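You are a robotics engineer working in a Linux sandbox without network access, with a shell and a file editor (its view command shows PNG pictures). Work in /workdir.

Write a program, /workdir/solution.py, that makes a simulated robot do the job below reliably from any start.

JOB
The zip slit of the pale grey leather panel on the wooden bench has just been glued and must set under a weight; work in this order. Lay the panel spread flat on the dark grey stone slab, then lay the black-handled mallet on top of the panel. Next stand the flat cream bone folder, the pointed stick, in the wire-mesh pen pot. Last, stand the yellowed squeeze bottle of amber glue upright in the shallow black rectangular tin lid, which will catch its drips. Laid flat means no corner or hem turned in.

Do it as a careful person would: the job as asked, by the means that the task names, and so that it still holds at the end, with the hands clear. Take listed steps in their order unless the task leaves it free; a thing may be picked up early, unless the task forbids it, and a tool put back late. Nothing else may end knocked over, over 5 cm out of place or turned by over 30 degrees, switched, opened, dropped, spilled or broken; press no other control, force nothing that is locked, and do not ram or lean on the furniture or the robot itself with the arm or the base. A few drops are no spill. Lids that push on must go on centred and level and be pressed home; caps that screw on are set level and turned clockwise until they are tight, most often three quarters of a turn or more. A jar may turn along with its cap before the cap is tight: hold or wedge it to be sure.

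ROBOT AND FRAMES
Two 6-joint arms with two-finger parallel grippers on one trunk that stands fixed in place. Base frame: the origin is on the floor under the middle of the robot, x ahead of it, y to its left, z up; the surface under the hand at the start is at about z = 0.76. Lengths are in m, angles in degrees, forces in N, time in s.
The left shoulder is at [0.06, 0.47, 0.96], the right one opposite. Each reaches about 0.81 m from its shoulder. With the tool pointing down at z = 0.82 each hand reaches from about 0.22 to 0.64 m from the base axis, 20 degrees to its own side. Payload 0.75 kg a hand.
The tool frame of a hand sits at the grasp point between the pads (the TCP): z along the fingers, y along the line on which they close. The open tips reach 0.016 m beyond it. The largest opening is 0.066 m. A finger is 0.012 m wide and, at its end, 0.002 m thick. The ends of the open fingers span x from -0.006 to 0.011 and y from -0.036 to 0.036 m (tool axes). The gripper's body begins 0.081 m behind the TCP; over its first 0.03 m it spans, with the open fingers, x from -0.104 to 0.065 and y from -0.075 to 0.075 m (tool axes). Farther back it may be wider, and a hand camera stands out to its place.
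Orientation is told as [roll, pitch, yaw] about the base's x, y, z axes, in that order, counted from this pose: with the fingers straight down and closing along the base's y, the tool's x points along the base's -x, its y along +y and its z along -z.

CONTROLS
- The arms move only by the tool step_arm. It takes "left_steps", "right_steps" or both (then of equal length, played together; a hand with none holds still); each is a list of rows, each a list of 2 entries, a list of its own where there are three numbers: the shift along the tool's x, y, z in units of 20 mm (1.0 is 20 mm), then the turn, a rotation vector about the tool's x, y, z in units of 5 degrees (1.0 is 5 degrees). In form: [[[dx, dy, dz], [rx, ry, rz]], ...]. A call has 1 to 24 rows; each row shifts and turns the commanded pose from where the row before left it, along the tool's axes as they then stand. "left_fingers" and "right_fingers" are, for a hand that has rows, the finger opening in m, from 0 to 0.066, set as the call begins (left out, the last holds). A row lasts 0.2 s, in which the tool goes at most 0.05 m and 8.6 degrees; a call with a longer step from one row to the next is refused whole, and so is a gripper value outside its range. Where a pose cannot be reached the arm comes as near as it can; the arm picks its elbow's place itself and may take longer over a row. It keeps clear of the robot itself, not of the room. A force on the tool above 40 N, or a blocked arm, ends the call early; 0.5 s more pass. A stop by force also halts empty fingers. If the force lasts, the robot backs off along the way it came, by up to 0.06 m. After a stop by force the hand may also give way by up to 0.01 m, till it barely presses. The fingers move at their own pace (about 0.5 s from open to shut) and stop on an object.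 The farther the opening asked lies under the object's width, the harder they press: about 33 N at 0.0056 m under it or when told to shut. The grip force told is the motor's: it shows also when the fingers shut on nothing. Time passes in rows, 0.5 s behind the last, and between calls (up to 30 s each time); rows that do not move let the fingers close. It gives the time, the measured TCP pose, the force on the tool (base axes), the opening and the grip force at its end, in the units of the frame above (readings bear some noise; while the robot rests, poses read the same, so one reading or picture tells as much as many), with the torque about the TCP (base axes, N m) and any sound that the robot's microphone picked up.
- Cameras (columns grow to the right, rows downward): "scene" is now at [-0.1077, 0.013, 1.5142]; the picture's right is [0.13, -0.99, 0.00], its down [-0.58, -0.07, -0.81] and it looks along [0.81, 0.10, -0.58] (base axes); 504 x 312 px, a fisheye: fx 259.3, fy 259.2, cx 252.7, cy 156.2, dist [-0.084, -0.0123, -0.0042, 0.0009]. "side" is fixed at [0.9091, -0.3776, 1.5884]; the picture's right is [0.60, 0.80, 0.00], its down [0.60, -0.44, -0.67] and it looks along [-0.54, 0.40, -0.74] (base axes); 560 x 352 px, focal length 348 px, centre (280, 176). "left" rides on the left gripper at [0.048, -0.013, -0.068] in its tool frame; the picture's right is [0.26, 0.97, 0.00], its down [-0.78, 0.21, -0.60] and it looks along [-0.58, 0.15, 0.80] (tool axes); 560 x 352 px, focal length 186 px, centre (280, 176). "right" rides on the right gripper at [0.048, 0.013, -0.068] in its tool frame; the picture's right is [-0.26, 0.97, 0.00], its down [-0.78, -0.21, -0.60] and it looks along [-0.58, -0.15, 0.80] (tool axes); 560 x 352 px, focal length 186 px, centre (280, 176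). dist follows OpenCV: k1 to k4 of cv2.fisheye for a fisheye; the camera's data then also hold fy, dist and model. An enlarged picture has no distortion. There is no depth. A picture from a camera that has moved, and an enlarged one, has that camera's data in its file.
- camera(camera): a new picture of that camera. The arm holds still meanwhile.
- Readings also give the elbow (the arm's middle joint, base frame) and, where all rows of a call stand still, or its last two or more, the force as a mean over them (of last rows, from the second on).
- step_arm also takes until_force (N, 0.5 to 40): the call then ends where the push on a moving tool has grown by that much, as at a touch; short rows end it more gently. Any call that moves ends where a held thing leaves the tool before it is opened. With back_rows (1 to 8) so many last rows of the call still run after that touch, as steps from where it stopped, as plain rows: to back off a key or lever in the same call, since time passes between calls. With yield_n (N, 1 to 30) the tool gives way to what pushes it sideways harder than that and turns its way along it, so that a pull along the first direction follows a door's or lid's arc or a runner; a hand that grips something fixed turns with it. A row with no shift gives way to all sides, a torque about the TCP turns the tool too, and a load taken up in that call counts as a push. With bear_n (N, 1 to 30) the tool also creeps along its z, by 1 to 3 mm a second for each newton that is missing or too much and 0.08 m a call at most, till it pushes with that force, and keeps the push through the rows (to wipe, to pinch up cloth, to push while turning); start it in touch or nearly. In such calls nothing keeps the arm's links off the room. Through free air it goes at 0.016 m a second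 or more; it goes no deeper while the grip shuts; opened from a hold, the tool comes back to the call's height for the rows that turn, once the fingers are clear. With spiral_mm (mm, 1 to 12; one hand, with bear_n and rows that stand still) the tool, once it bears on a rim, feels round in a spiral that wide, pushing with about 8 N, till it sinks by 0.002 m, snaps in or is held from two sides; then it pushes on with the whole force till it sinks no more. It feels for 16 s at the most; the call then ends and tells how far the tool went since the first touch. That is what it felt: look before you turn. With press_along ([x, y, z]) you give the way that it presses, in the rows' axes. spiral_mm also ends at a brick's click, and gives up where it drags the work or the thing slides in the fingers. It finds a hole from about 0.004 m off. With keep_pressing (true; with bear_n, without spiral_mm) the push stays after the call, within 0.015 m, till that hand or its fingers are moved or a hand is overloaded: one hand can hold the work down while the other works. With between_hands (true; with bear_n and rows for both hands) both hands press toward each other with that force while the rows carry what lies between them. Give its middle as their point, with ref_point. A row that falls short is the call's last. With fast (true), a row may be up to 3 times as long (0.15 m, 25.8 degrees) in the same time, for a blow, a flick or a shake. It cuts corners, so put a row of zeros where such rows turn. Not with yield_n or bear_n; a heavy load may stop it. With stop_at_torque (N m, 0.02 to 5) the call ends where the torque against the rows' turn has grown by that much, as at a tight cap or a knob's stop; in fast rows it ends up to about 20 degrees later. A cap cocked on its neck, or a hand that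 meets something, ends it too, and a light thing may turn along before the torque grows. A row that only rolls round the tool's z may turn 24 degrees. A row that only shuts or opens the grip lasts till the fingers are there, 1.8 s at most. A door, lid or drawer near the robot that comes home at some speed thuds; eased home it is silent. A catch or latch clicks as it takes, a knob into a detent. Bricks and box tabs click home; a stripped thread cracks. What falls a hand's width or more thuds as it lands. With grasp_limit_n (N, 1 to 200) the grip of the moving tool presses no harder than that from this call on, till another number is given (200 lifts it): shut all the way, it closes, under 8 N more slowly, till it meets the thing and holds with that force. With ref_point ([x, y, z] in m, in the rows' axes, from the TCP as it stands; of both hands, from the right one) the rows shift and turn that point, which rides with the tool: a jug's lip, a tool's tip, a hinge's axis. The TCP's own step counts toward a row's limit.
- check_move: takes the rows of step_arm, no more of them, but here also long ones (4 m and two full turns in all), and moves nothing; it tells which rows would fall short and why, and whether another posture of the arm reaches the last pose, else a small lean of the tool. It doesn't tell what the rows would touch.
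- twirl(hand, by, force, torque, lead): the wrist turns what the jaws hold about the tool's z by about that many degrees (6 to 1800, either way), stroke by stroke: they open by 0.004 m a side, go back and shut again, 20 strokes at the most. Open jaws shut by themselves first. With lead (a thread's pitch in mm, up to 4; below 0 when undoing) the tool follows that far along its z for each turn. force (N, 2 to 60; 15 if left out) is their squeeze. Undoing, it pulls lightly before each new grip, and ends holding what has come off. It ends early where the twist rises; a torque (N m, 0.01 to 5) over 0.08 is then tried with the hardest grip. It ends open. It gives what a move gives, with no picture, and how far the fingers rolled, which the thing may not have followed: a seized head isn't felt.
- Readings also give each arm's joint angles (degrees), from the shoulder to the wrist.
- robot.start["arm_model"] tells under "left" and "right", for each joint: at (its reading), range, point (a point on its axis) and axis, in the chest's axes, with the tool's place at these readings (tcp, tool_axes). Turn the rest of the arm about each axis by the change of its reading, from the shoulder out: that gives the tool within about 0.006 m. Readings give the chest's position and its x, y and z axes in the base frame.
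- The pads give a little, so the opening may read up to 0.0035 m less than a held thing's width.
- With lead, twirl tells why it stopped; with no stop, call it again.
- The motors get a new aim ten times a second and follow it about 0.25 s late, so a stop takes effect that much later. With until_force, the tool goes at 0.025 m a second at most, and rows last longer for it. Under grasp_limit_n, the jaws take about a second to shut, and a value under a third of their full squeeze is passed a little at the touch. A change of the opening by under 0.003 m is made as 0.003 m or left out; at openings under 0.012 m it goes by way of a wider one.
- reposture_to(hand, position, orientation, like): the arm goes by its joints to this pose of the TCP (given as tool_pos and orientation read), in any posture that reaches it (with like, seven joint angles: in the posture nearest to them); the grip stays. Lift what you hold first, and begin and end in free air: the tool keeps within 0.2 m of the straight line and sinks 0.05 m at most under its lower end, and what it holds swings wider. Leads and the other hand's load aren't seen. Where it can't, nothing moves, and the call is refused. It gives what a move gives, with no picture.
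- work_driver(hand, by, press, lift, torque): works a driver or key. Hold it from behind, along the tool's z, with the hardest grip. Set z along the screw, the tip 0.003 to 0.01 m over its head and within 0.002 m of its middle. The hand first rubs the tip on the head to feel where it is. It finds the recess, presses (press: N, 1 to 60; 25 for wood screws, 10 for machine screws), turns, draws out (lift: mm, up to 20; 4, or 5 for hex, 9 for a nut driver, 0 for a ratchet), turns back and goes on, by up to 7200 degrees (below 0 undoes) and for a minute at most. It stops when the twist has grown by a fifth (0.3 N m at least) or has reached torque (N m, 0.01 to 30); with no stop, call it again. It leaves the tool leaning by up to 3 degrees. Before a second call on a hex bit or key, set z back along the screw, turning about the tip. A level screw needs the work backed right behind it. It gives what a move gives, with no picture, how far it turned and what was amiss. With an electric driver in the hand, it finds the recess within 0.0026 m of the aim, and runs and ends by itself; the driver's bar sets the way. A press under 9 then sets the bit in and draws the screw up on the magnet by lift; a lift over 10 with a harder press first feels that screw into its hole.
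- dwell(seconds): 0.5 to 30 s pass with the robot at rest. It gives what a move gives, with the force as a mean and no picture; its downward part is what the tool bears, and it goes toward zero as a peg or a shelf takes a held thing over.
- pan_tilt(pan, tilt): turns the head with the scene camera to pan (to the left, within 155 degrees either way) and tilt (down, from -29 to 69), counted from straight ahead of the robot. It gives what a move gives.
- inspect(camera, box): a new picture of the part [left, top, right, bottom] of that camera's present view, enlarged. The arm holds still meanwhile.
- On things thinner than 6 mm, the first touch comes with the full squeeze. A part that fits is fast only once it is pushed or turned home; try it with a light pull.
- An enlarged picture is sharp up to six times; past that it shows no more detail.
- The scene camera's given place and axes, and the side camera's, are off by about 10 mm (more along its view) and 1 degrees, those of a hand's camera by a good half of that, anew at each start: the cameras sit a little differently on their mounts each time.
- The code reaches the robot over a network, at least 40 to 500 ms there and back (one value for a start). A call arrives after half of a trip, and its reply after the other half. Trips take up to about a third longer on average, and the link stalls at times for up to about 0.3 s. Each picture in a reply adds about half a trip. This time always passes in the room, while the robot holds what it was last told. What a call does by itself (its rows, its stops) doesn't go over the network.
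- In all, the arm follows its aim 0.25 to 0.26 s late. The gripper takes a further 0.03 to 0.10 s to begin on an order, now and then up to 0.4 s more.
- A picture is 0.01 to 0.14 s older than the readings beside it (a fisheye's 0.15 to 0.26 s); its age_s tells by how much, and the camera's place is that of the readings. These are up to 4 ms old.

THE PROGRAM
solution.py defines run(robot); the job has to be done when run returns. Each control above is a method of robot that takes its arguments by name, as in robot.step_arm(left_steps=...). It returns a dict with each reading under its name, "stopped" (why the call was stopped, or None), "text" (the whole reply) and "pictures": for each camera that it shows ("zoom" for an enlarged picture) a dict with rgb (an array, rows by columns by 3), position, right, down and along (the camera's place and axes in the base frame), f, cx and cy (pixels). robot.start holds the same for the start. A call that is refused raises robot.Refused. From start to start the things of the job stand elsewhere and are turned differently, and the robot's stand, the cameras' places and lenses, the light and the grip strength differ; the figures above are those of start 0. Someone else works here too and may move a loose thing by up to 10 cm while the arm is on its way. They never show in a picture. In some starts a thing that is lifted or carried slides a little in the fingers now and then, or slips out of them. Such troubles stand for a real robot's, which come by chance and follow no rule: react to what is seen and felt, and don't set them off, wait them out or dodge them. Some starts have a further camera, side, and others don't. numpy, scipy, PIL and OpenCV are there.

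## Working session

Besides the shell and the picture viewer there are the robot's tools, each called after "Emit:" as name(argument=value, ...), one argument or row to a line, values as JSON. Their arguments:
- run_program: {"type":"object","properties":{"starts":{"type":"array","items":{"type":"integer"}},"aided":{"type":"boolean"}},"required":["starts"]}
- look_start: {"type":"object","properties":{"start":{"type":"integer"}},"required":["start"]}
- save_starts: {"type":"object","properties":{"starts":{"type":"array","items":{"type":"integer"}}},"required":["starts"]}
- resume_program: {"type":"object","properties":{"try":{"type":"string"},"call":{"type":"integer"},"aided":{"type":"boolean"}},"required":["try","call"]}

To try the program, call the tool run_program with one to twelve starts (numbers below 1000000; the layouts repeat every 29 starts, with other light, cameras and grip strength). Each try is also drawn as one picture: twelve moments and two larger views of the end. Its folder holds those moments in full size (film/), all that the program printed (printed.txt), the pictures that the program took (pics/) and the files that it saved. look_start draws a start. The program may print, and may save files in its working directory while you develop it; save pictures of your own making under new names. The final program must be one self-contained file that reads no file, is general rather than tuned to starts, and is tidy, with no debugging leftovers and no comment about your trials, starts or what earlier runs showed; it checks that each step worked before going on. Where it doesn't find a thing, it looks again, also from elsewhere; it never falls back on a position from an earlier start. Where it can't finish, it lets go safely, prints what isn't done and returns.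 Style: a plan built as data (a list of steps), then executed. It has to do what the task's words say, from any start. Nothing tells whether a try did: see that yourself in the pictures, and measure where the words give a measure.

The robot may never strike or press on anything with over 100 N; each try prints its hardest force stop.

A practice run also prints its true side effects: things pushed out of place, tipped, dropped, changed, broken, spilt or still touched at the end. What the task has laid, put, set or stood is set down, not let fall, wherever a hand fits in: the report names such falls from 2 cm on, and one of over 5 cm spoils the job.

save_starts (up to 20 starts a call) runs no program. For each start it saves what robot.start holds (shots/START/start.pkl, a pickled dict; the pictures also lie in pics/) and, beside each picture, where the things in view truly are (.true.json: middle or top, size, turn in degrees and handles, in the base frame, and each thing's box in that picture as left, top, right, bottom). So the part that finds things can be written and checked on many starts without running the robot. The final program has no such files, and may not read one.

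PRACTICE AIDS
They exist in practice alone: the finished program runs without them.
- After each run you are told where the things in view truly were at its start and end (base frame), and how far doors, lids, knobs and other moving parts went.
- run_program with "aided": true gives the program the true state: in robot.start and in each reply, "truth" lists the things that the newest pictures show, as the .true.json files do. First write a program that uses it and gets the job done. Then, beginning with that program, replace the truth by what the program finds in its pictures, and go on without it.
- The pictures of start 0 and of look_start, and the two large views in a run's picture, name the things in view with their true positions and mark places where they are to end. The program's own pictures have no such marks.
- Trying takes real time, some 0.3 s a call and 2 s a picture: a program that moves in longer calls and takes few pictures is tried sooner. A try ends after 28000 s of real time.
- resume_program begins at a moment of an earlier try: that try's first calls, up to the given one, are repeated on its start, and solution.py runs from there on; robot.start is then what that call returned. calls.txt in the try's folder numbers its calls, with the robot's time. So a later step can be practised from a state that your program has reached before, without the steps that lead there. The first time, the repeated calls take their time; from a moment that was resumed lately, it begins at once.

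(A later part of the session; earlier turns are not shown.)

```bash
cd /workdir && wc -l src/*.py dev/*.py && cat src/10_core.py src/20_arm.py
```

```text
   154 src/10_core.py
   199 src/20_arm.py
   263 src/30_cam.py
   234 src/40_things.py
   266 src/50_scene.py
   246 src/60_job.py
    26 dev/col.py
    20 dev/common.py
    26 dev/dd.py
    42 dev/devlib.py
    44 dev/exp1.py
    22 dev/exp10.py
    27 dev/exp2.py
    17 dev/exp3.py
    16 dev/exp4.py
    30 dev/exp5.py
    26 dev/exp6.py
    34 dev/exp7.py
    18 dev/exp8.py
    39 dev/exp9.py
    42 dev/fit1.py
    49 dev/fit2.py
    95 dev/hooks.py
    44 dev/lib0.py
     5 dev/ms.py
    50 dev/plantest.py
    74 dev/reg.py
    13 dev/reg2.py
    28 dev/shape.py
     2 dev/t1.py
    24 dev/vis.py
    20 dev/vis2.py
  2195 total
from collections import namedtuple
from heapq import heappop, heappush
from itertools import islice, product

import cv2
import numpy as np
from scipy.ndimage import gaussian_filter1d
from scipy.optimize import least_squares
from scipy.spatial import ConvexHull
from scipy.spatial.transform import Rotation

BENCH_Z = 0.76
UP = np.array([0.0, 0.0, 1.0])
FINGERS_DOWN = np.diag([-1.0, 1.0, -1.0])
FULL_OPEN = 0.066
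TIP_REACH = 0.0155
STILL = [[0.0, 0.0, 0.0], [0.0, 0.0, 0.0]]


class Failed(Exception):
    """A step did not work."""


class Moved(Failed):
    """A thing is not where it was last seen."""


# ---------------------------------------------------------------- geometry

def first(pair):
    return pair[0]


def vec(*values):
    return np.array(values, float)


def unit(v):
    return v / np.linalg.norm(v)


def heading(degrees):
    return vec(np.cos(np.radians(degrees)), np.sin(np.radians(degrees)), 0)


def bearing(v):
    return float(np.degrees(np.arctan2(v[1], v[0])))


def wrap(degrees, period=360):
    return (degrees + period / 2) % period - period / 2


def rot_x(degrees):
    c, s, _ = heading(degrees)
    return np.array([[1, 0, 0], [0, c, -s], [0, s, c]])


def rot_y(degrees):
    c, s, _ = heading(degrees)
    return np.array([[c, 0, s], [0, 1, 0], [-s, 0, c]])


def rot_z(degrees):
    c, s, _ = heading(degrees)
    return np.array([[c, -s, 0], [s, c, 0], [0, 0, 1]])


def rot_about(turn):
    return Rotation.from_rotvec(turn, degrees=True).as_matrix()


def turn_of(matrix):
    return Rotation.from_matrix(matrix).as_rotvec(degrees=True)


class Pose:
    """A place p and axes R (as columns)."""

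    def __init__(self, p, R=None):
        self.p = np.array(p, float)
        self.R = np.eye(3) if R is None else R

    def __mul__(self, other):
        return Pose(self.p + self.R @ other.p, self.R @ other.R)

    def inverse(self):
        return Pose(-self.R.T @ self.p, self.R.T)

    def apply(self, points):
        return np.asarray(points, float) @ self.R.T + self.p

    def shifted(self, shift):
        return Pose(self.p + shift, self.R)

    def backed(self, distance):
        return self.shifted(-distance * self.R[:, 2])

    def at_height(self, z):
        return Pose([self.p[0], self.p[1], z], self.R)

    def toward(self, other, share):
        turn = turn_of(self.R.T @ other.R)
        return Pose(self.p + share * (other.p - self.p), self.R @ rot_about(share * turn))

    def gap(self, other):
        """Distance (m) and angle (degrees) to another pose."""
        return np.linalg.norm(other.p - self.p), np.linalg.norm(turn_of(self.R.T @ other.R))


# ---------------------------------------------------------------- arms

class Linkage:
    """Closed-form kinematics of one arm: waist, shoulder, elbow and a three-joint wrist."""

    MOVING = [0, 1, 3, 4, 5, 6]

    def __init__(self, model, chest):
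        points = np.array(model["point"]) + chest
        mirror = np.sign(model["axis"][0][2])
        self.signs = vec(mirror, 1, 1, mirror, 1, mirror)
        self.limits = np.array(model["range"])[self.MOVING]
        self.shoulder = points[1]
        upper = points[3] - points[1]
        self.upper = np.linalg.norm(upper)
        self.fore = np.linalg.norm(points[5] - points[3])
        self.hand = np.linalg.norm(np.array(model["tcp"]) + chest - points[5])
        outward = upper @ heading(mirror * model["at"][0])
        self.crook = np.degrees(np.arctan2(outward, upper[2])) - model["at"][1]

    def elbow(self, q):
        return self.shoulder + self.upper * (rot_z(q[0]) @ rot_y(q[1] + self.crook))[:, 2]

    def wrist(self, q):
        return self.elbow(q) + self.fore * (rot_z(q[0]) @ rot_y(q[1] + q[2]))[:, 2]

    def forward(self, q):
        R = rot_z(q[0]) @ rot_y(q[1] + q[2]) @ rot_z(q[3]) @ rot_y(q[4]) @ rot_z(q[5])
        return Pose(self.wrist(q) + self.hand * R[:, 2], R)

    def inverse(self, pose):
        """Joint angles with the elbow up, or None beyond the arm's length."""
        wrist = pose.p - self.hand * pose.R[:, 2] - self.shoulder
        cosine = (wrist @ wrist - self.upper ** 2 - self.fore ** 2) / (2 * self.upper * self.fore)
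        if abs(cosine) > 1:
            return None
        bend = np.arccos(cosine)
        lean = np.arctan2(np.hypot(wrist[0], wrist[1]), wrist[2])
        lean -= np.arctan2(self.fore * np.sin(bend), self.upper + self.fore * cosine)
        waist = bearing(wrist)
        M = (rot_z(waist) @ rot_y(np.degrees(lean + bend))).T @ pose.R
        return vec(waist, np.degrees(lean) - self.crook, np.degrees(bend) + self.crook,
                   bearing(M[:, 2]), np.degrees(np.arccos(np.clip(M[2, 2], -1, 1))),
                   bearing([-M[2, 0], M[2, 1]]))


STRETCHED = 62  # below this elbow reading the arm counts as nearly straight


def rod(start, end, count):
    """A row of balls between two, each given as x, y, z and radius in mm."""
    return np.linspace(start, end, count) / 1000


# Half a finger, from the face of its pad, and the gripper's body, in the tool's axes
FINGER_BALLS = np.vstack([rod((2, 3, 11, 4), (7, 8, -14, 8), 5),
                          rod((8, 9.5, -20, 9.5), (18, 13, -66, 13), 6)])
BODY_BALLS = np.vstack([rod((-22, -58, -90, 18), (-22, 58, -90, 18), 8),
                        rod((12, -58, -90, 18), (12, 58, -90, 18), 8),
                        rod((52, -13, -84, 16), (52, 13, -84, 16), 3),
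                        rod((-92, 0, -118, 32), (-45, 0, -118, 32), 3),
                        rod((0, 0, -120, 40), (0, 0, -200, 40), 4)])


class Arm:
    """One arm, commanded in true poses: its joint offsets are taken out of the readings."""

    def __init__(self, robot, side):
        self.robot, self.side = robot, side
        self.sign = 1 if side == "left" else -1
        self.linkage = Linkage(robot.start["arm_model"][side], robot.start["chest position"])
        self.offsets = np.zeros(6)
        self.mount_error = np.zeros(6)
        self.ways = np.zeros(6)
        self.note(robot.start)

    def note(self, reply):
        def reading(name):
            return reply[f"{self.side}_{name}"]

        angles = Rotation.from_euler("xyz", reading("orientation"), degrees=True)
        self.read = Pose(reading("tool_pos"), angles.as_matrix() @ FINGERS_DOWN)
        self.read_joints = self.linkage.inverse(self.read)
        if self.read_joints is None:
            told = np.array(reading("joint angles"))
            self.read_joints = told[Linkage.MOVING] * self.linkage.signs
        self.opening = reading("gripper_width")
        self.squeeze = reading("grip_force")
        self.force = np.array(reading("ft_force"))
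        self.reply = reply

    @property
    def pose(self):
        return self.linkage.forward(self.read_joints + self.offsets)

    def leeway(self, pose):
        """Degrees left before a joint's limit or a straight elbow or wrist; below 0 out of reach."""
        q = self.linkage.inverse(pose)
        if q is None:
            return -np.inf
        q = q - self.offsets
        low, high = self.linkage.limits.T
        return min(*np.minimum(q - low, high - q) * (1, 3, 1, 1, 1, 0.5), q[2] - 18, q[4] - 5)

    def balls(self, pose, opening):
        """Balls (x, y, z, radius) that fill the fingers, the hand and the arm at this pose."""
        finger = FINGER_BALLS + (0, opening / 2, 0, 0)
        hand = np.vstack([finger * (x, y, 1, 1) for x in (-1, 1) for y in (-1, 1)] + [BODY_BALLS])
        hand[:, :3] = pose.apply(hand[:, :3])
        q = self.linkage.inverse(pose)
        if q is None:
            return hand
        elbow, shoulder = vec(*self.linkage.elbow(q), 0.05), vec(*self.linkage.shoulder, 0.05)
        return np.vstack([hand, np.linspace(hand[-1], elbow, 8), np.linspace(elbow, shoulder, 8)])

    def swing(self, start, goal, step=0.04, turn=7.0):
        """Poses from start to goal with all joints turning evenly, or None if out of range."""
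        if self.leeway(goal) < 0:
            return None
        ends = [self.linkage.inverse(pose) for pose in (start, goal)]
        samples = [self.linkage.forward(q) for q in np.linspace(*ends, 9)]
        gaps = np.array([a.gap(b) for a, b in zip(samples, samples[1:])]) / (step, turn)
        count = int(8 * gaps.max()) + 1
        return [self.linkage.forward(q) for q in np.linspace(*ends, count + 1)[1:]]

    def line(self, start, goal, step=0.04, turn=7.0, bulge=0.0, margin=0):
        """Poses along a straight or bulging way from start to goal, or None if the arm can't follow."""
        short = turn_of(start.R.T @ goal.R)
        angle = np.linalg.norm(short)
        ways = [short] if angle < 30 else [short, short * (angle - 360) / angle]
        length = np.linalg.norm(goal.p - start.p + 3 * bulge)
        for way in ways:
            count = int(max(length / step, np.linalg.norm(way) / turn)) + 1
            poses = [Pose(start.p + s * (goal.p - start.p) + 4 * s * (1 - s) * bulge,
                          start.R @ rot_about(s * way))
                     for s in np.linspace(0, 1, count + 1)[1:]]
            if all(self.leeway(pose) > margin for pose in poses):
                joints = [self.linkage.inverse(pose) for pose in poses]
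                if np.all(abs(np.diff(joints, axis=0)) < 60):
                    return poses
        return None

    def staggered(self, poses):
        """The same way, but with shoulder and elbow taking turns where the arm is nearly straight.

        There the friction of both, turning against each other, would read as a hard push.
        """
        path = []
        for start, end in zip([self.pose] + poses, poses):
            ends = np.array([self.linkage.inverse(start), self.linkage.inverse(end)])
            shoulder, elbow = (ends[1] - ends[0])[1:3]
            limit = STRETCHED if elbow > 0 else STRETCHED - 12
            if shoulder * elbow > 0 or abs(elbow) < 2 or ends[:, 2].min() > limit:
                path.append(end)
                continue
            marks, joints = np.linspace(*ends, int(abs(shoulder) / 4) + 2), []
            for before, after in zip(marks, marks[1:]):
                corner = (before + after) / 2
                corner[1:3] = np.minimum(before, after)[1:3]
                joints += [*np.linspace(before, corner, 4)[1:], *np.linspace(corner, after, 4)[1:]]
            for index, q in enumerate(joints, 1):
                axes = start.toward(end, index / len(joints)).R
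                path.append(Pose(self.linkage.wrist(q), axes).backed(-self.linkage.hand))
        return path

    def rows_through(self, poses):
        """Rows along these poses. A joint that turns back is led by most of its friction's slack."""
        rows, last, before, lead = [], self.read, self.read_joints, np.zeros(6)
        for pose in self.staggered(poses):
            q = self.linkage.inverse(pose) - self.offsets
            ways = np.sign(q - before) * (abs(q - before) > 0.05)
            if q[2] < STRETCHED and ways[1] * ways[2] == 0:
                ways[1:3] = ways[1] + ways[2]
            ways = np.where(ways, ways, self.ways)
            reach = np.linalg.norm((self.linkage.wrist(q) - self.linkage.shoulder)[:2])
            lead += (ways - self.ways) * vec(0.08, 2.1 * reach, 1.1 * reach, 0.1, 0.25, 0.1)
            aim = self.linkage.forward(q + lead)
            count = int(max(np.divide(last.gap(aim), (0.048, 8.4)))) + 1
            for stop in [last.toward(aim, (part + 1) / count) for part in range(count)]:
                change, last = last.inverse() * stop, stop
                rows.append([(change.p / 0.02).tolist(), (turn_of(change.R) / 5).tolist()])
            before, self.ways = q, ways
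        return rows

    def play(self, rows, opening=None, **options):
        """Runs the rows; gives the reason if they were stopped."""
        if opening is not None:
            options[f"{self.side}_fingers"] = opening
        for at in range(0, len(rows), 24):
            options[f"{self.side}_steps"] = rows[at:at + 24]
            reply = self.robot.step_arm(**options)
            self.note(reply)
            if reply["stopped"]:
                self.ways = np.zeros(6)
                return reply["stopped"]
        return None

    def follow(self, poses, **options):
        """Goes along the poses. A stop of the nearly straight arm may be mere friction: it goes on."""
        for _ in range(4):
            stopped = self.play(self.rows_through(poses), **options)
            if not stopped:
                return
            if "force" not in stopped or self.read_joints[2] > STRETCHED + 8:
                break
            gaps = [np.dot(self.pose.gap(pose), (1, 0.003)) for pose in poses]
            poses = poses[np.argmin(gaps):]
        raise Failed(f"the {self.side} arm {stopped}")

    def move(self, goal, step=0.04, turn=7.0, **options):
        poses = self.line(self.pose, goal, step, turn, margin=-5)
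        if poses is None:
            raise Failed(f"the {self.side} hand cannot reach {goal.p.round(3)}")
        self.follow(poses, **options)

    def press(self, force):
        """Bears down with this force, evenly on both fingertips."""
        for _ in range(10):
            tilt = np.degrees(self.pose.R[2, 1])
            if abs(tilt) < 0.12 and self.force[2] > force - 2:
                break
            sink = np.clip((force - self.force[2]) / 2500, -0.003, 0.005)
            self.play([[(-sink / 0.02 * self.pose.R[2]).tolist(), [1.3 * tilt / 5, 0, 0]]])

    def fingers(self, opening, **options):
        return self.play([STILL] * 5, opening, **options)

    def check_hold(self, thing):
        if self.opening < 0.0008:
            raise Failed(f"the {thing.name} is not in the {self.side} hand")


def move_both(arms, goals):
    lines = [arm.line(arm.pose, goal) or arm.swing(arm.pose, goal) or []
             for arm, goal in zip(arms, goals)]
    rows = [arm.rows_through(line) for arm, line in zip(arms, lines)]
    count = max(map(len, rows))
    rows = [r + [STILL] * (count - len(r)) for r in rows]
    for at in range(0, count, 24):
        reply = arms[0].robot.step_arm(
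            **{f"{arm.side}_steps": r[at:at + 24] for arm, r in zip(arms, rows)})
        for arm in arms:
            arm.note(reply)
```

```bash
cd /workdir && cat src/30_cam.py
```

```text
# ---------------------------------------------------------------- cameras

def log_colours(rgb, blur):
    """Lightness, warmth and green tint of each pixel."""
    logs = np.log(cv2.GaussianBlur(rgb.astype(np.float32), (0, 0), blur) + 8)
    return logs @ np.float32([[1 / 3, 1, -0.5], [1 / 3, 0, 1], [1 / 3, -1, -0.5]])


def bare_wood(rgb):
    light, warm, tint = np.moveaxis(log_colours(rgb, 1.0), 2, 0)
    likely = (warm > 0.25) & (light > 4.0)
    if not likely.any():
        return likely
    light0, warm0, tint0 = (np.median(v[likely]) for v in (light, warm, tint))
    return (abs(warm - warm0) < 0.3 * warm0) & (abs(tint - tint0) < 0.07) & (light > light0 - 0.6)


class View:
    """A picture with the pose of its pinhole camera and the balls that the arms then filled."""

    def __init__(self, rgb, pose, f, centre):
        self.rgb, self.pose, self.told = rgb, pose, pose
        self.K = np.array([[f, 0, centre[0]], [0, f, centre[1]], [0, 0, 1]])
        self.arm_balls = np.zeros((0, 4))
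        self.colours = None

    @classmethod
    def of(cls, picture):
        axes = np.column_stack([picture["right"], picture["down"], picture["along"]])
        pose = Pose(picture["position"], Rotation.from_matrix(axes).as_matrix())
        return cls(picture["rgb"], pose, picture["f"], (picture["cx"], picture["cy"]))

    def project(self, points):
        local = (np.asarray(points) - self.pose.p) @ self.pose.R
        return local[..., :2] / np.maximum(local[..., 2:], 1e-3) * self.K[0, 0] + self.K[:2, 2]

    def rays(self, pixels):
        """Directions of these pixels in the camera's own axes."""
        flat = (np.asarray(pixels, float) - self.K[:2, 2]) / self.K[0, 0]
        return np.concatenate([flat, np.ones_like(flat[..., :1])], axis=-1)

    def colours_at(self, points):
        """Lightness, warmth and tint, counted from those of the wood, at a table of points."""
        if self.colours is None:
            self.colours = log_colours(self.rgb, 0.7)
            wood = bare_wood(self.rgb)
            self.colours -= np.median(self.colours[wood], axis=0) if wood.any() else 0
        return cv2.remap(self.colours, np.float32(self.project(points)), None, cv2.INTER_LINEAR,
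                         borderMode=cv2.BORDER_REPLICATE)

    def shows(self, points):
        """Which of the points are in the picture and not behind an arm."""
        pixels = self.project(points)
        inside = np.all((pixels > 4) & (pixels < vec(*self.rgb.shape[1::-1]) - 5), axis=1)
        middles, radii = self.arm_balls[:, :3] - self.pose.p, self.arm_balls[:, 3] + 0.002
        ways = points - self.pose.p
        ranges = np.linalg.norm(ways, axis=1)[:, None]
        along = ways / ranges @ middles.T
        pierced = np.sum(middles ** 2, axis=1) - along ** 2 < radii ** 2
        return inside & ~np.any(pierced & (along > radii) & (along < ranges + radii), axis=1)


def hit_plane(camera, rays, z):
    ways = rays @ camera.R.T
    return camera.p + ways * (z - camera.p[2]) / ways[..., 2:]


def nudged(pose, error):
    """The pose shifted by error[:3] (mm) and turned by error[3:] (degrees) in its own axes."""
    return pose * Pose(error[:3] / 1000, rot_about(error[3:]))


class Grid:
    """The raster of a top view of the bench, 1 mm a cell; rows run along x, columns along y."""

    ORIGIN = vec(0.15, -0.65)
    CELL = 0.001
    SHAPE = (800, 1300)

    @classmethod
    def places(cls, cells, z=BENCH_Z):
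        xy = np.asarray(cells, float)[..., ::-1] * cls.CELL + cls.ORIGIN
        return np.concatenate([xy, np.full_like(xy[..., :1], z)], axis=-1)

    @classmethod
    def cells(cls, places):
        return ((np.asarray(places)[..., :2] - cls.ORIGIN) / cls.CELL)[..., ::-1]

    @classmethod
    def within(cls, place, radius):
        middle = tuple(int(v) for v in cls.cells(place))
        return cv2.circle(np.zeros(cls.SHAPE, np.uint8), middle, int(radius / cls.CELL), 1, -1) > 0

    @classmethod
    def warp(cls, view, image, z=BENCH_Z):
        corner = vec(*cls.ORIGIN, z) - view.pose.p
        to_picture = view.K @ view.pose.R.T @ np.column_stack(
            [[0, cls.CELL, 0], [cls.CELL, 0, 0], corner])
        return cv2.warpPerspective(image, to_picture, cls.SHAPE[::-1],
                                   flags=cv2.INTER_LINEAR | cv2.WARP_INVERSE_MAP)

    @classmethod
    def mosaic(cls, views):
        """Pictures taken from one place, joined into one that looks straight down."""
        total = np.zeros(cls.SHAPE + (3,), np.float32)
        weights = np.full(cls.SHAPE + (1,), 1e-6, np.float32)
        for view in views:
            ramps = [np.minimum(np.arange(n), np.arange(n)[::-1]) for n in view.rgb.shape[:2]]
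            weight = cls.warp(view, np.minimum.outer(*ramps).astype(np.float32))[..., None]
            total += weight * cls.warp(view, view.rgb)
            weights += weight
        eye = views[0].pose.p
        joined = View(total / weights, Pose(eye, rot_z(-90) @ FINGERS_DOWN),
                      (eye[2] - BENCH_Z) / cls.CELL, cls.cells(eye))
        joined.arm_balls = views[0].arm_balls
        return joined


class Eyes:
    """Takes pictures and gives them their cameras' true poses."""

    def __init__(self, robot, arms):
        self.robot, self.arms = robot, arms
        self.head_error = np.zeros(6)
        robot.pan_tilt(pan=0, tilt=50)
        robot.dwell(seconds=0.5)
        self.fisheye = robot.camera(camera="scene")["pictures"]["scene"]

    def view_of(self, picture):
        view = View.of(picture)
        view.arm_balls = np.vstack([arm.balls(arm.pose, arm.opening) for arm in self.arms])
        return view

    def head(self, place, radius):
        """An enlarged picture from the head of what lies within radius of a place."""
        lens = self.fisheye
        x, y, z = View.of(lens).pose.inverse().apply(place)
        angle = np.arctan2(np.hypot(x, y), z)
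        bent = angle * np.polyval([*lens["dist"][::-1], 1], angle ** 2)
        middle = vec(lens["cx"], lens["cy"]) + lens["f"] * bent * unit(vec(x, y) + 1e-9)
        half = max(lens["f"] * radius / np.linalg.norm([x, y, z]), 36)
        middle = np.clip(middle, half, vec(*lens["rgb"].shape[1::-1]) - half)
        box = [int(round(v)) for v in (*(middle - half), *(middle + half))]
        view = self.view_of(self.robot.inspect(camera="scene", box=box)["pictures"]["zoom"])
        view.pose = nudged(view.told, self.head_error)
        return view

    def survey(self):
        """Enlarged pictures that together cover the part of the bench within reach."""
        spots = [(0.32, y) for y in (-0.42, -0.14, 0.14, 0.42)]
        spots += [(0.64, y) for y in (-0.46, -0.15, 0.15, 0.46)]
        return [self.head(vec(x, y, BENCH_Z), 0.18) for x, y in spots]

    def hand(self, arm):
        view = self.view_of(self.robot.camera(camera=arm.side)["pictures"][arm.side])
        view.mount, view.joints = arm.read.inverse() * view.told, arm.read_joints
        view.pose = arm.pose * nudged(view.mount, arm.mount_error)
        return view


# ---------------------------------------------------------------- self-calibration

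def wood_grain(top_view):
    """The fine pattern of the bare bench in a top view, and where it is seen."""
    seen = cv2.erode(bare_wood(top_view).astype(np.float32), np.ones((7, 7), np.uint8))
    grey = np.log(top_view.astype(np.float32).mean(axis=2) + 10) * seen

    def smooth(sigma):
        weight = np.maximum(cv2.GaussianBlur(seen, (0, 0), sigma), 1e-3)
        return cv2.GaussianBlur(grey, (0, 0), sigma) / weight

    grain = (smooth(1.3) - smooth(4)) * seen
    scale = 1.3 * abs(grain).sum() / (seen.sum() + 1) + 1e-9
    return np.clip(grain / scale, -2.5, 2.5).astype(np.float32), seen


def match_grain(view, reference):
    """Pixels of a hand's picture and the cells of the head's top view with the same grain."""
    half = 20
    for search, slack in ((70, 3.0), (10, 1.5)):
        grain, seen = wood_grain(Grid.warp(view, view.rgb))
        below = Grid.cells(view.pose.p)
        reach = 1.5 * (view.pose.p[2] - BENCH_Z) / Grid.CELL
        pairs = []
        for row in range(half, Grid.SHAPE[0] - half, 30):
            for col in range(half, Grid.SHAPE[1] - half, 30):
                window = np.s_[row - half:row + half + 1, col - half:col + half + 1]
                if np.hypot(*(below - (col, row))) > reach or seen[window].mean() < 0.7:
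                    continue
                top, left = max(row - half - search, 0), max(col - half - search, 0)
                around = reference[top:row + half + search + 1, left:col + half + search + 1]
                score = cv2.matchTemplate(around, grain[window], cv2.TM_CCORR)
                _, peak, _, (x, y) = cv2.minMaxLoc(score)
                inside = 0 < x < score.shape[1] - 1 and 0 < y < score.shape[0] - 1
                if inside and peak > 0.2 * np.sum(grain[window] ** 2):
                    pairs.append((col, row, left + half + x + peak_shift(*score[y, x - 1:x + 2]),
                                  top + half + y + peak_shift(*score[y - 1:y + 2, x])))
        if len(pairs) < 15:
            return None
        own, found = np.hsplit(np.array(pairs, float), 2)
        agree = cv2.findHomography(own, found, cv2.RANSAC, slack, maxIters=5000)[1].ravel() > 0
        if agree.sum() < 15:
            return None
        pixels, places = view.project(Grid.places(own[agree])), Grid.places(found[agree])
        rays = view.rays(pixels)
        fit = least_squares(
            lambda e: 1000 * (hit_plane(nudged(view.pose, e), rays, BENCH_Z) - places).ravel(),
            np.zeros(6), loss="soft_l1")
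        view.pose = nudged(view.pose, fit.x)
    return rays, places


def peak_shift(before, at, after):
    return 0.5 * (before - after) / np.minimum(before + after - 2 * at, -1e-9)


def rest_pose(arm):
    return Pose([0.25, 0.5 * arm.sign, 1.05], FINGERS_DOWN)


# x, y (to the hand's own side), yaw, pitch and roll of the poses from which the hands look
CALIBRATION_POSES = [(0.40, 0.33, 0, 15, -30), (0.30, 0.18, 0, -30, 0), (0.50, 0.18, 45, 15, -30),
                     (0.48, 0.21, -120, 15, -15), (0.45, 0.30, -120, -30, 15)]


def calibrate(arms, eyes):
    """Finds joint offsets and camera errors that make all cameras agree on the bench's grain."""
    move_both(arms, [rest_pose(arm) for arm in arms])
    views = eyes.survey()
    head = views[0]
    reference, _ = wood_grain(Grid.mosaic(views).rgb)
    sightings = []
    for x, y, yaw, pitch, roll in CALIBRATION_POSES:
        move_both(arms, [Pose([x, y * arm.sign, 1.0], rot_y(pitch) @ rot_x(roll * arm.sign)
                              @ rot_z(yaw * arm.sign) @ FINGERS_DOWN) for arm in arms])
        move_both(arms, [arm.pose for arm in arms])
        for index, arm in enumerate(arms):
            view = eyes.hand(arm)
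            match = match_grain(view, reference)
            if match:
                sightings.append((index, view, match[0], head.pose.inverse().apply(match[1])))
    move_both(arms, [rest_pose(arm) for arm in arms])

    spread = vec(10, 10, 15, 1, 1, 1, *[2, 1, 1, 4, 1.5, 4, 5, 5, 5, 0.6, 0.6, 0.6] * 2)

    def misfit(errors):
        head_error, *others = errors.reshape(5, 6)
        parts = [errors / spread]
        for index, view, rays, head_rays in sightings:
            tool = arms[index].linkage.forward(view.joints + others[2 * index])
            camera = tool * nudged(view.mount, others[2 * index + 1])
            apart = (hit_plane(camera, rays, BENCH_Z)
                     - hit_plane(nudged(head.told, head_error), head_rays, BENCH_Z))
            parts.append(1000 * apart[:, :2].ravel())
        return np.concatenate(parts)

    fit = least_squares(misfit, np.zeros(30), x_scale=spread)
    fit = least_squares(misfit, fit.x, x_scale=spread, loss="soft_l1")
    eyes.head_error, *others = fit.x.reshape(5, 6)
    for index, arm in enumerate(arms):
        arm.offsets, arm.mount_error = others[2 * index:2 * index + 2]
```

```bash
cd /workdir && cat src/40_things.py
```

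```text
# ---------------------------------------------------------------- shapes of the things

# Ranges of lightness, warmth and green tint, as logarithms counted from those of the wood
ANY = ((-9, 9), (-9, 9), (-9, 9))
GREY = ((-1.3, 0.05), (-0.7, -0.35), (-0.2, 0.0))
PALE = ((-0.05, 0.5), (-0.8, -0.5), (-0.2, 0.0))
BLACK = ((-3, -0.45), (-0.8, -0.25), (-0.25, 0.03))
CREAM = ((-0.6, 0.5), (-0.48, -0.22), (-0.15, 0.02))
YELLOWED = ((-0.6, 0.3), (-0.48, -0.08), (-0.12, 0.1))
AMBER = ((-1.6, -0.6), (-0.05, 0.8), (-0.08, 0.1))


def likeness(colours, ranges):
    """1 for colours within the ranges, falling to 0 outside them."""
    ranges = np.asarray(ranges, np.float32)
    beyond = np.maximum(ranges[..., 0] - colours, colours - ranges[..., 1])
    return np.clip(1 - (beyond / np.float32([0.3, 0.15, 0.08])).max(axis=-1), 0, 1)


def rounded(half_x, half_y, radius):
    """Corners of a rectangle with rounded corners."""
    angles = np.radians(np.arange(7.5, 360, 15))
    ring = np.column_stack([np.cos(angles), np.sin(angles)])
    return np.sign(ring) * (half_x - radius, half_y - radius) + radius * ring


def prism(outline, low, high):
    return np.array([(x, y, z) for x, y in outline for z in (low, high)])


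def turned(profile, axis=2):
    """Corners of a round body; the profile lists places along its axis with their radii."""
    corners = [(x, y, place) for place, r in profile for x, y in rounded(r, r, r)]
    return np.roll(corners, axis + 1, axis=1)


class Piece:
    """A convex part of a thing, from corners in mm."""

    def __init__(self, corners, colour, opaque=True):
        self.corners, self.colour, self.opaque = corners / 1000, colour, opaque
        faces = np.unique(ConvexHull(self.corners).equations.round(5), axis=0)
        self.normals, self.depths = faces[:, :3], faces[:, 3]

    def distance(self, points):
        return (points @ self.normals.T + self.depths).max(axis=-1)

    def hides(self, points, eye):
        outside = points @ self.normals.T + self.depths + 0.0002
        rate = (eye - points) @ self.normals.T + 1e-12
        enter = np.where(rate < 0, -outside / rate, 0).max(axis=1)
        return enter < np.where(rate > 0, -outside / rate, 1).min(axis=1)

    def outline(self, eye, spacing):
        """Points along the silhouette as seen from eye, and their outward normals."""
        middle = self.corners.mean(axis=0)
        ahead = unit(middle - eye)
        across = unit(np.cross(ahead, (0.1, 0.99, 0.01)))
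        local = (self.corners - eye) @ np.column_stack([across, np.cross(ahead, across), ahead])
        hull = cv2.convexHull(np.float32(1000 * local[:, :2] / local[:, 2:]), returnPoints=False)
        ring = self.corners[hull.ravel()]
        sides = np.roll(ring, -1, axis=0) - ring
        normals = np.cross(sides, ring - eye) / np.linalg.norm(ring - eye, axis=1)[:, None]
        lengths = np.linalg.norm(normals, axis=1) + 1e-12
        normals *= (np.sign(np.sum(normals * (ring - middle), axis=1)) / lengths)[:, None]
        ends = np.cumsum(lengths)
        marks = np.arange(spacing / 2, ends[-1], spacing)
        side = np.searchsorted(ends, marks)
        shares = 1 - (ends[side] - marks) / lengths[side]
        return ring[side] + shares[:, None] * sides[side], normals[side]


class Thing:
    """A thing's shape, with the origin under its middle and x along it.

    The search for it starts from the colour of its first piece. It looks the same again after
    a turn by period degrees.
    """

    def __init__(self, name, period, *pieces):
        self.name, self.period, self.pieces = name, period, pieces
        self.corners = np.vstack([piece.corners for piece in pieces])
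        self.middle = (self.corners.min(axis=0) + self.corners.max(axis=0)) / 2
        self.radius = np.linalg.norm(self.corners - self.middle, axis=1).max()
        self.skin = np.vstack([self.outline(Pose([0, 0, 0]), eye, 0.012)[0] for eye in np.eye(3)])

    def distance(self, pose, points):
        local = pose.inverse().apply(points)
        return np.min([piece.distance(local) for piece in self.pieces], axis=0)

    def hides(self, pose, points, eye):
        points, eye = pose.inverse().apply(points), pose.inverse().apply(eye)
        return np.any([piece.hides(points, eye) & piece.opaque for piece in self.pieces], axis=0)

    def outline(self, pose, eye, spacing):
        """Points on the edges seen from eye, their outward normals and the colours inside."""
        parts = [piece.outline(pose.inverse().apply(eye), spacing) for piece in self.pieces]
        colours = np.repeat([piece.colour for piece in self.pieces],
                            [len(points) for points, _ in parts], axis=0)
        points, normals = (np.vstack(part) for part in zip(*parts))
        points, normals = pose.apply(points), normals @ pose.R.T
        shown = ~self.hides(pose, points, eye)
        return points[shown], normals[shown], colours[shown]


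SLAB = Thing("slab", 90,
             Piece(prism(rounded(99, 99, 0), 28.5, 29.5), GREY),
             Piece(prism(rounded(99.5, 99.5, 0), 1, 28.5), GREY))
PANEL = Thing("panel", 360,
              Piece(prism(rounded(85, 5.5, 0) + (0, -31), 1.5, 2), BLACK),
              Piece(prism(rounded(104.5, 69.5, 25), 0, 2), PALE))
MALLET = Thing("mallet", 360,
               Piece(turned([(-124, 4.5), (-119, 8.5), (-55, 12.5), (-20, 10.5), (9.5, 9)], 0)
                     * (1, 1, 0.75) + (0, 0, 13), BLACK),
               Piece(turned([(5, 7), (100, 7)], 0) * (1, 1, 0.7) + (0, 0, 15), GREY),
               Piece(turned([(-42, 10), (-37, 15), (37, 15), (42, 10)], 1) + (109, 0, 16), ANY))
FOLDER = Thing("folder", 360,
               Piece(prism([(-74, -9), (-74, 9), (48, -10.5), (48, 10.5), (75, -1), (75, 1)], 3, 6),
                     CREAM))
POT = Thing("pen pot", 1,
            Piece(turned([(0, 38.5), (6, 38.5)]), GREY),
            Piece(turned([(93, 40), (96, 40)]), GREY, opaque=False),
            Piece(turned([(0, 38.5), (96, 40)]), ANY, opaque=False))
BOTTLE = Thing("glue bottle", 1,
               Piece(turned([(103.5, 15.5), (118.5, 15.5)]), YELLOWED),
               Piece(turned([(118, 6), (171, 1.5)]), YELLOWED),
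               Piece(turned([(0, 27.5), (4, 30.5), (12, 30.5)]), AMBER),
               Piece(turned([(0, 27.5), (4, 30.5), (82, 31), (93, 25), (105, 14)]), ANY))
LID = Thing("tin lid", 180, Piece(prism(rounded(56, 37.5, 3), 0, 9.5), BLACK))
THINGS = (SLAB, PANEL, POT, LID, BOTTLE, MALLET, FOLDER)

SLAB_TOP = BENCH_Z + 0.03
FLOOR_THICKNESS = 0.004
PANEL_THICKNESS = 0.002
MALLET_BALANCE = vec(0.055, 0, 0.015)
MALLET_HEAD = vec(0.109, 0, 0.016)
SLIT_SIDE = -0.031
FOLDER_HALF = 0.0745


# ---------------------------------------------------------------- finding things in pictures

# How far (mm) and by how much (degrees) a thing may be off its guessed pose, in its own axes
RESTING = vec(20, 20, 0.01, 0.01, 0.01, 10)
LOOSE = vec(5, 5, 5, 10, 5, 5)
HELD = {MALLET: vec(4, 1, 1, 3, 3, 0.7), FOLDER: vec(4, 0.5, 0.5, 1, 3, 0.5),
        BOTTLE: vec(1, 1, 3, 3, 3, 1)}


def best_match(thing, views, poses, shifts, slack):
    """The score and the pose at which the outline fits best, of all poses with all shifts."""
    matches = []
    for pose in poses:
        scores = []
        for view in views:
            points, normals, colours = thing.outline(pose, view.pose.p, thing.radius / 9)
            inner, outer = (view.colours_at(shifts[:, None] + points + side * normals)
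                            for side in (-slack, slack))
            contrast = np.linalg.norm(inner - outer, axis=-1)
            score = likeness(inner, colours) * (1 - 0.4 * likeness(outer, colours))
            scores.append(score * contrast / (contrast + 0.1) * view.shows(points))
        totals = np.hstack(scores).mean(axis=1)
        matches.append((totals.max(), pose.shifted(shifts[totals.argmax()])))
    return max(matches, key=first)


def guesses(thing, view, area):
    """Scored poses at which a thing may rest within an area of the Grid."""
    stride = 4
    anchor = thing.pieces[0].corners.mean(axis=0)
    cells = np.dstack(np.meshgrid(*(np.arange(0, n, stride) for n in Grid.SHAPE[::-1])))
    places = Grid.places(cells, BENCH_Z + anchor[2])
    likely = likeness(view.colours_at(places), thing.pieces[0].colour) > 0.7
    count, labels = cv2.connectedComponents(np.uint8(likely & area[::stride, ::stride]))
    found = []
    for label in range(1, count):
        spots = places[labels == label]
        if len(spots) < 12:
            continue
        middle = spots.mean(axis=0)
        poses = [Pose(middle - rot_z(yaw) @ anchor, rot_z(yaw)) for yaw in range(0, thing.period, 5)]
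        found.append(best_match(thing, [view], poses, spots - middle, 0.004))
    return found


def nearest_edges(view, points, normals, colours, reach):
    """How far along each normal the likeliest edge lies, and how clear it is (0 to 1)."""
    step = 0.0005
    offsets = np.arange(-reach - 0.003, reach + 0.003 + step / 2, step)
    profiles = view.colours_at(points[:, None] + offsets[:, None] * normals[:, None])
    contrast = np.linalg.norm(gaussian_filter1d(profiles, 1.8, axis=1, order=1), axis=-1) * 6
    before, at, after = contrast[:, 5:-7], contrast[:, 6:-6], contrast[:, 7:-5]
    offsets = offsets[6:-6]
    clear = (at > before) * (at >= after) * at ** 2 / (at ** 2 + 0.07 ** 2)
    clear *= 0.3 + 0.7 * likeness(profiles[:, 2:-10], colours[:, None])
    merit = clear * (1 - 0.5 * likeness(profiles[:, 10:-2], colours[:, None]))
    best = np.arange(len(points)), (merit * (1 - 0.5 * (offsets / reach) ** 2)).argmax(axis=1)
    shift = np.clip(peak_shift(before[best], at[best], after[best]), -1, 1)
    return offsets[best[1]] + step * shift, clear[best]


def fit(thing, pose, views, spread, others, pivot=(0, 0, 0)):
    """The pose near a guess at which the thing's edges lie on those in the pictures.

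    Also gives the share of the edges in sight that were found, 0 if too few are in sight.
    """
    error, pivot = np.zeros(6), Pose(pivot)
    for reach in (0.007, 0.005, 0.003, 0.0025):
        current = nudged(pose * pivot, error) * pivot.inverse()
        parts, expected = [], 0
        for view in views:
            points, normals, colours = thing.outline(current, view.pose.p, 0.003)
            expected += len(points) / len(views)
            shown = view.shows(points)
            for other, place in others.items():
                shown &= ~other.hides(place, points, view.pose.p)
            if shown.any():
                edge = points[shown], normals[shown]
                parts.append((*edge, *nearest_edges(view, *edge, colours[shown], reach)))
        if sum(len(part[0]) for part in parts) < 0.3 * expected:
            return pose, 0.0
        points, normals, offsets, clear = (np.concatenate(part) for part in zip(*parts))
        normals = normals @ current.R
        levers = (current * pivot).inverse().apply(points)
        slopes = np.hstack([normals, np.radians(1000) * np.cross(levers, normals)])
        change = np.zeros(6)
        for scale in np.geomspace(1000 * reach, 0.8, 6):
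            weights = 0.2 * clear ** 2 / (1 + ((1000 * offsets - slopes @ change) / scale) ** 2)
            change = np.linalg.solve(slopes.T * weights @ slopes + np.diag(spread ** -2),
                                     slopes.T * weights @ (1000 * offsets) - error * spread ** -2)
        error += change
    return nudged(pose * pivot, error) * pivot.inverse(), float(np.mean(clear > 0.4))
```

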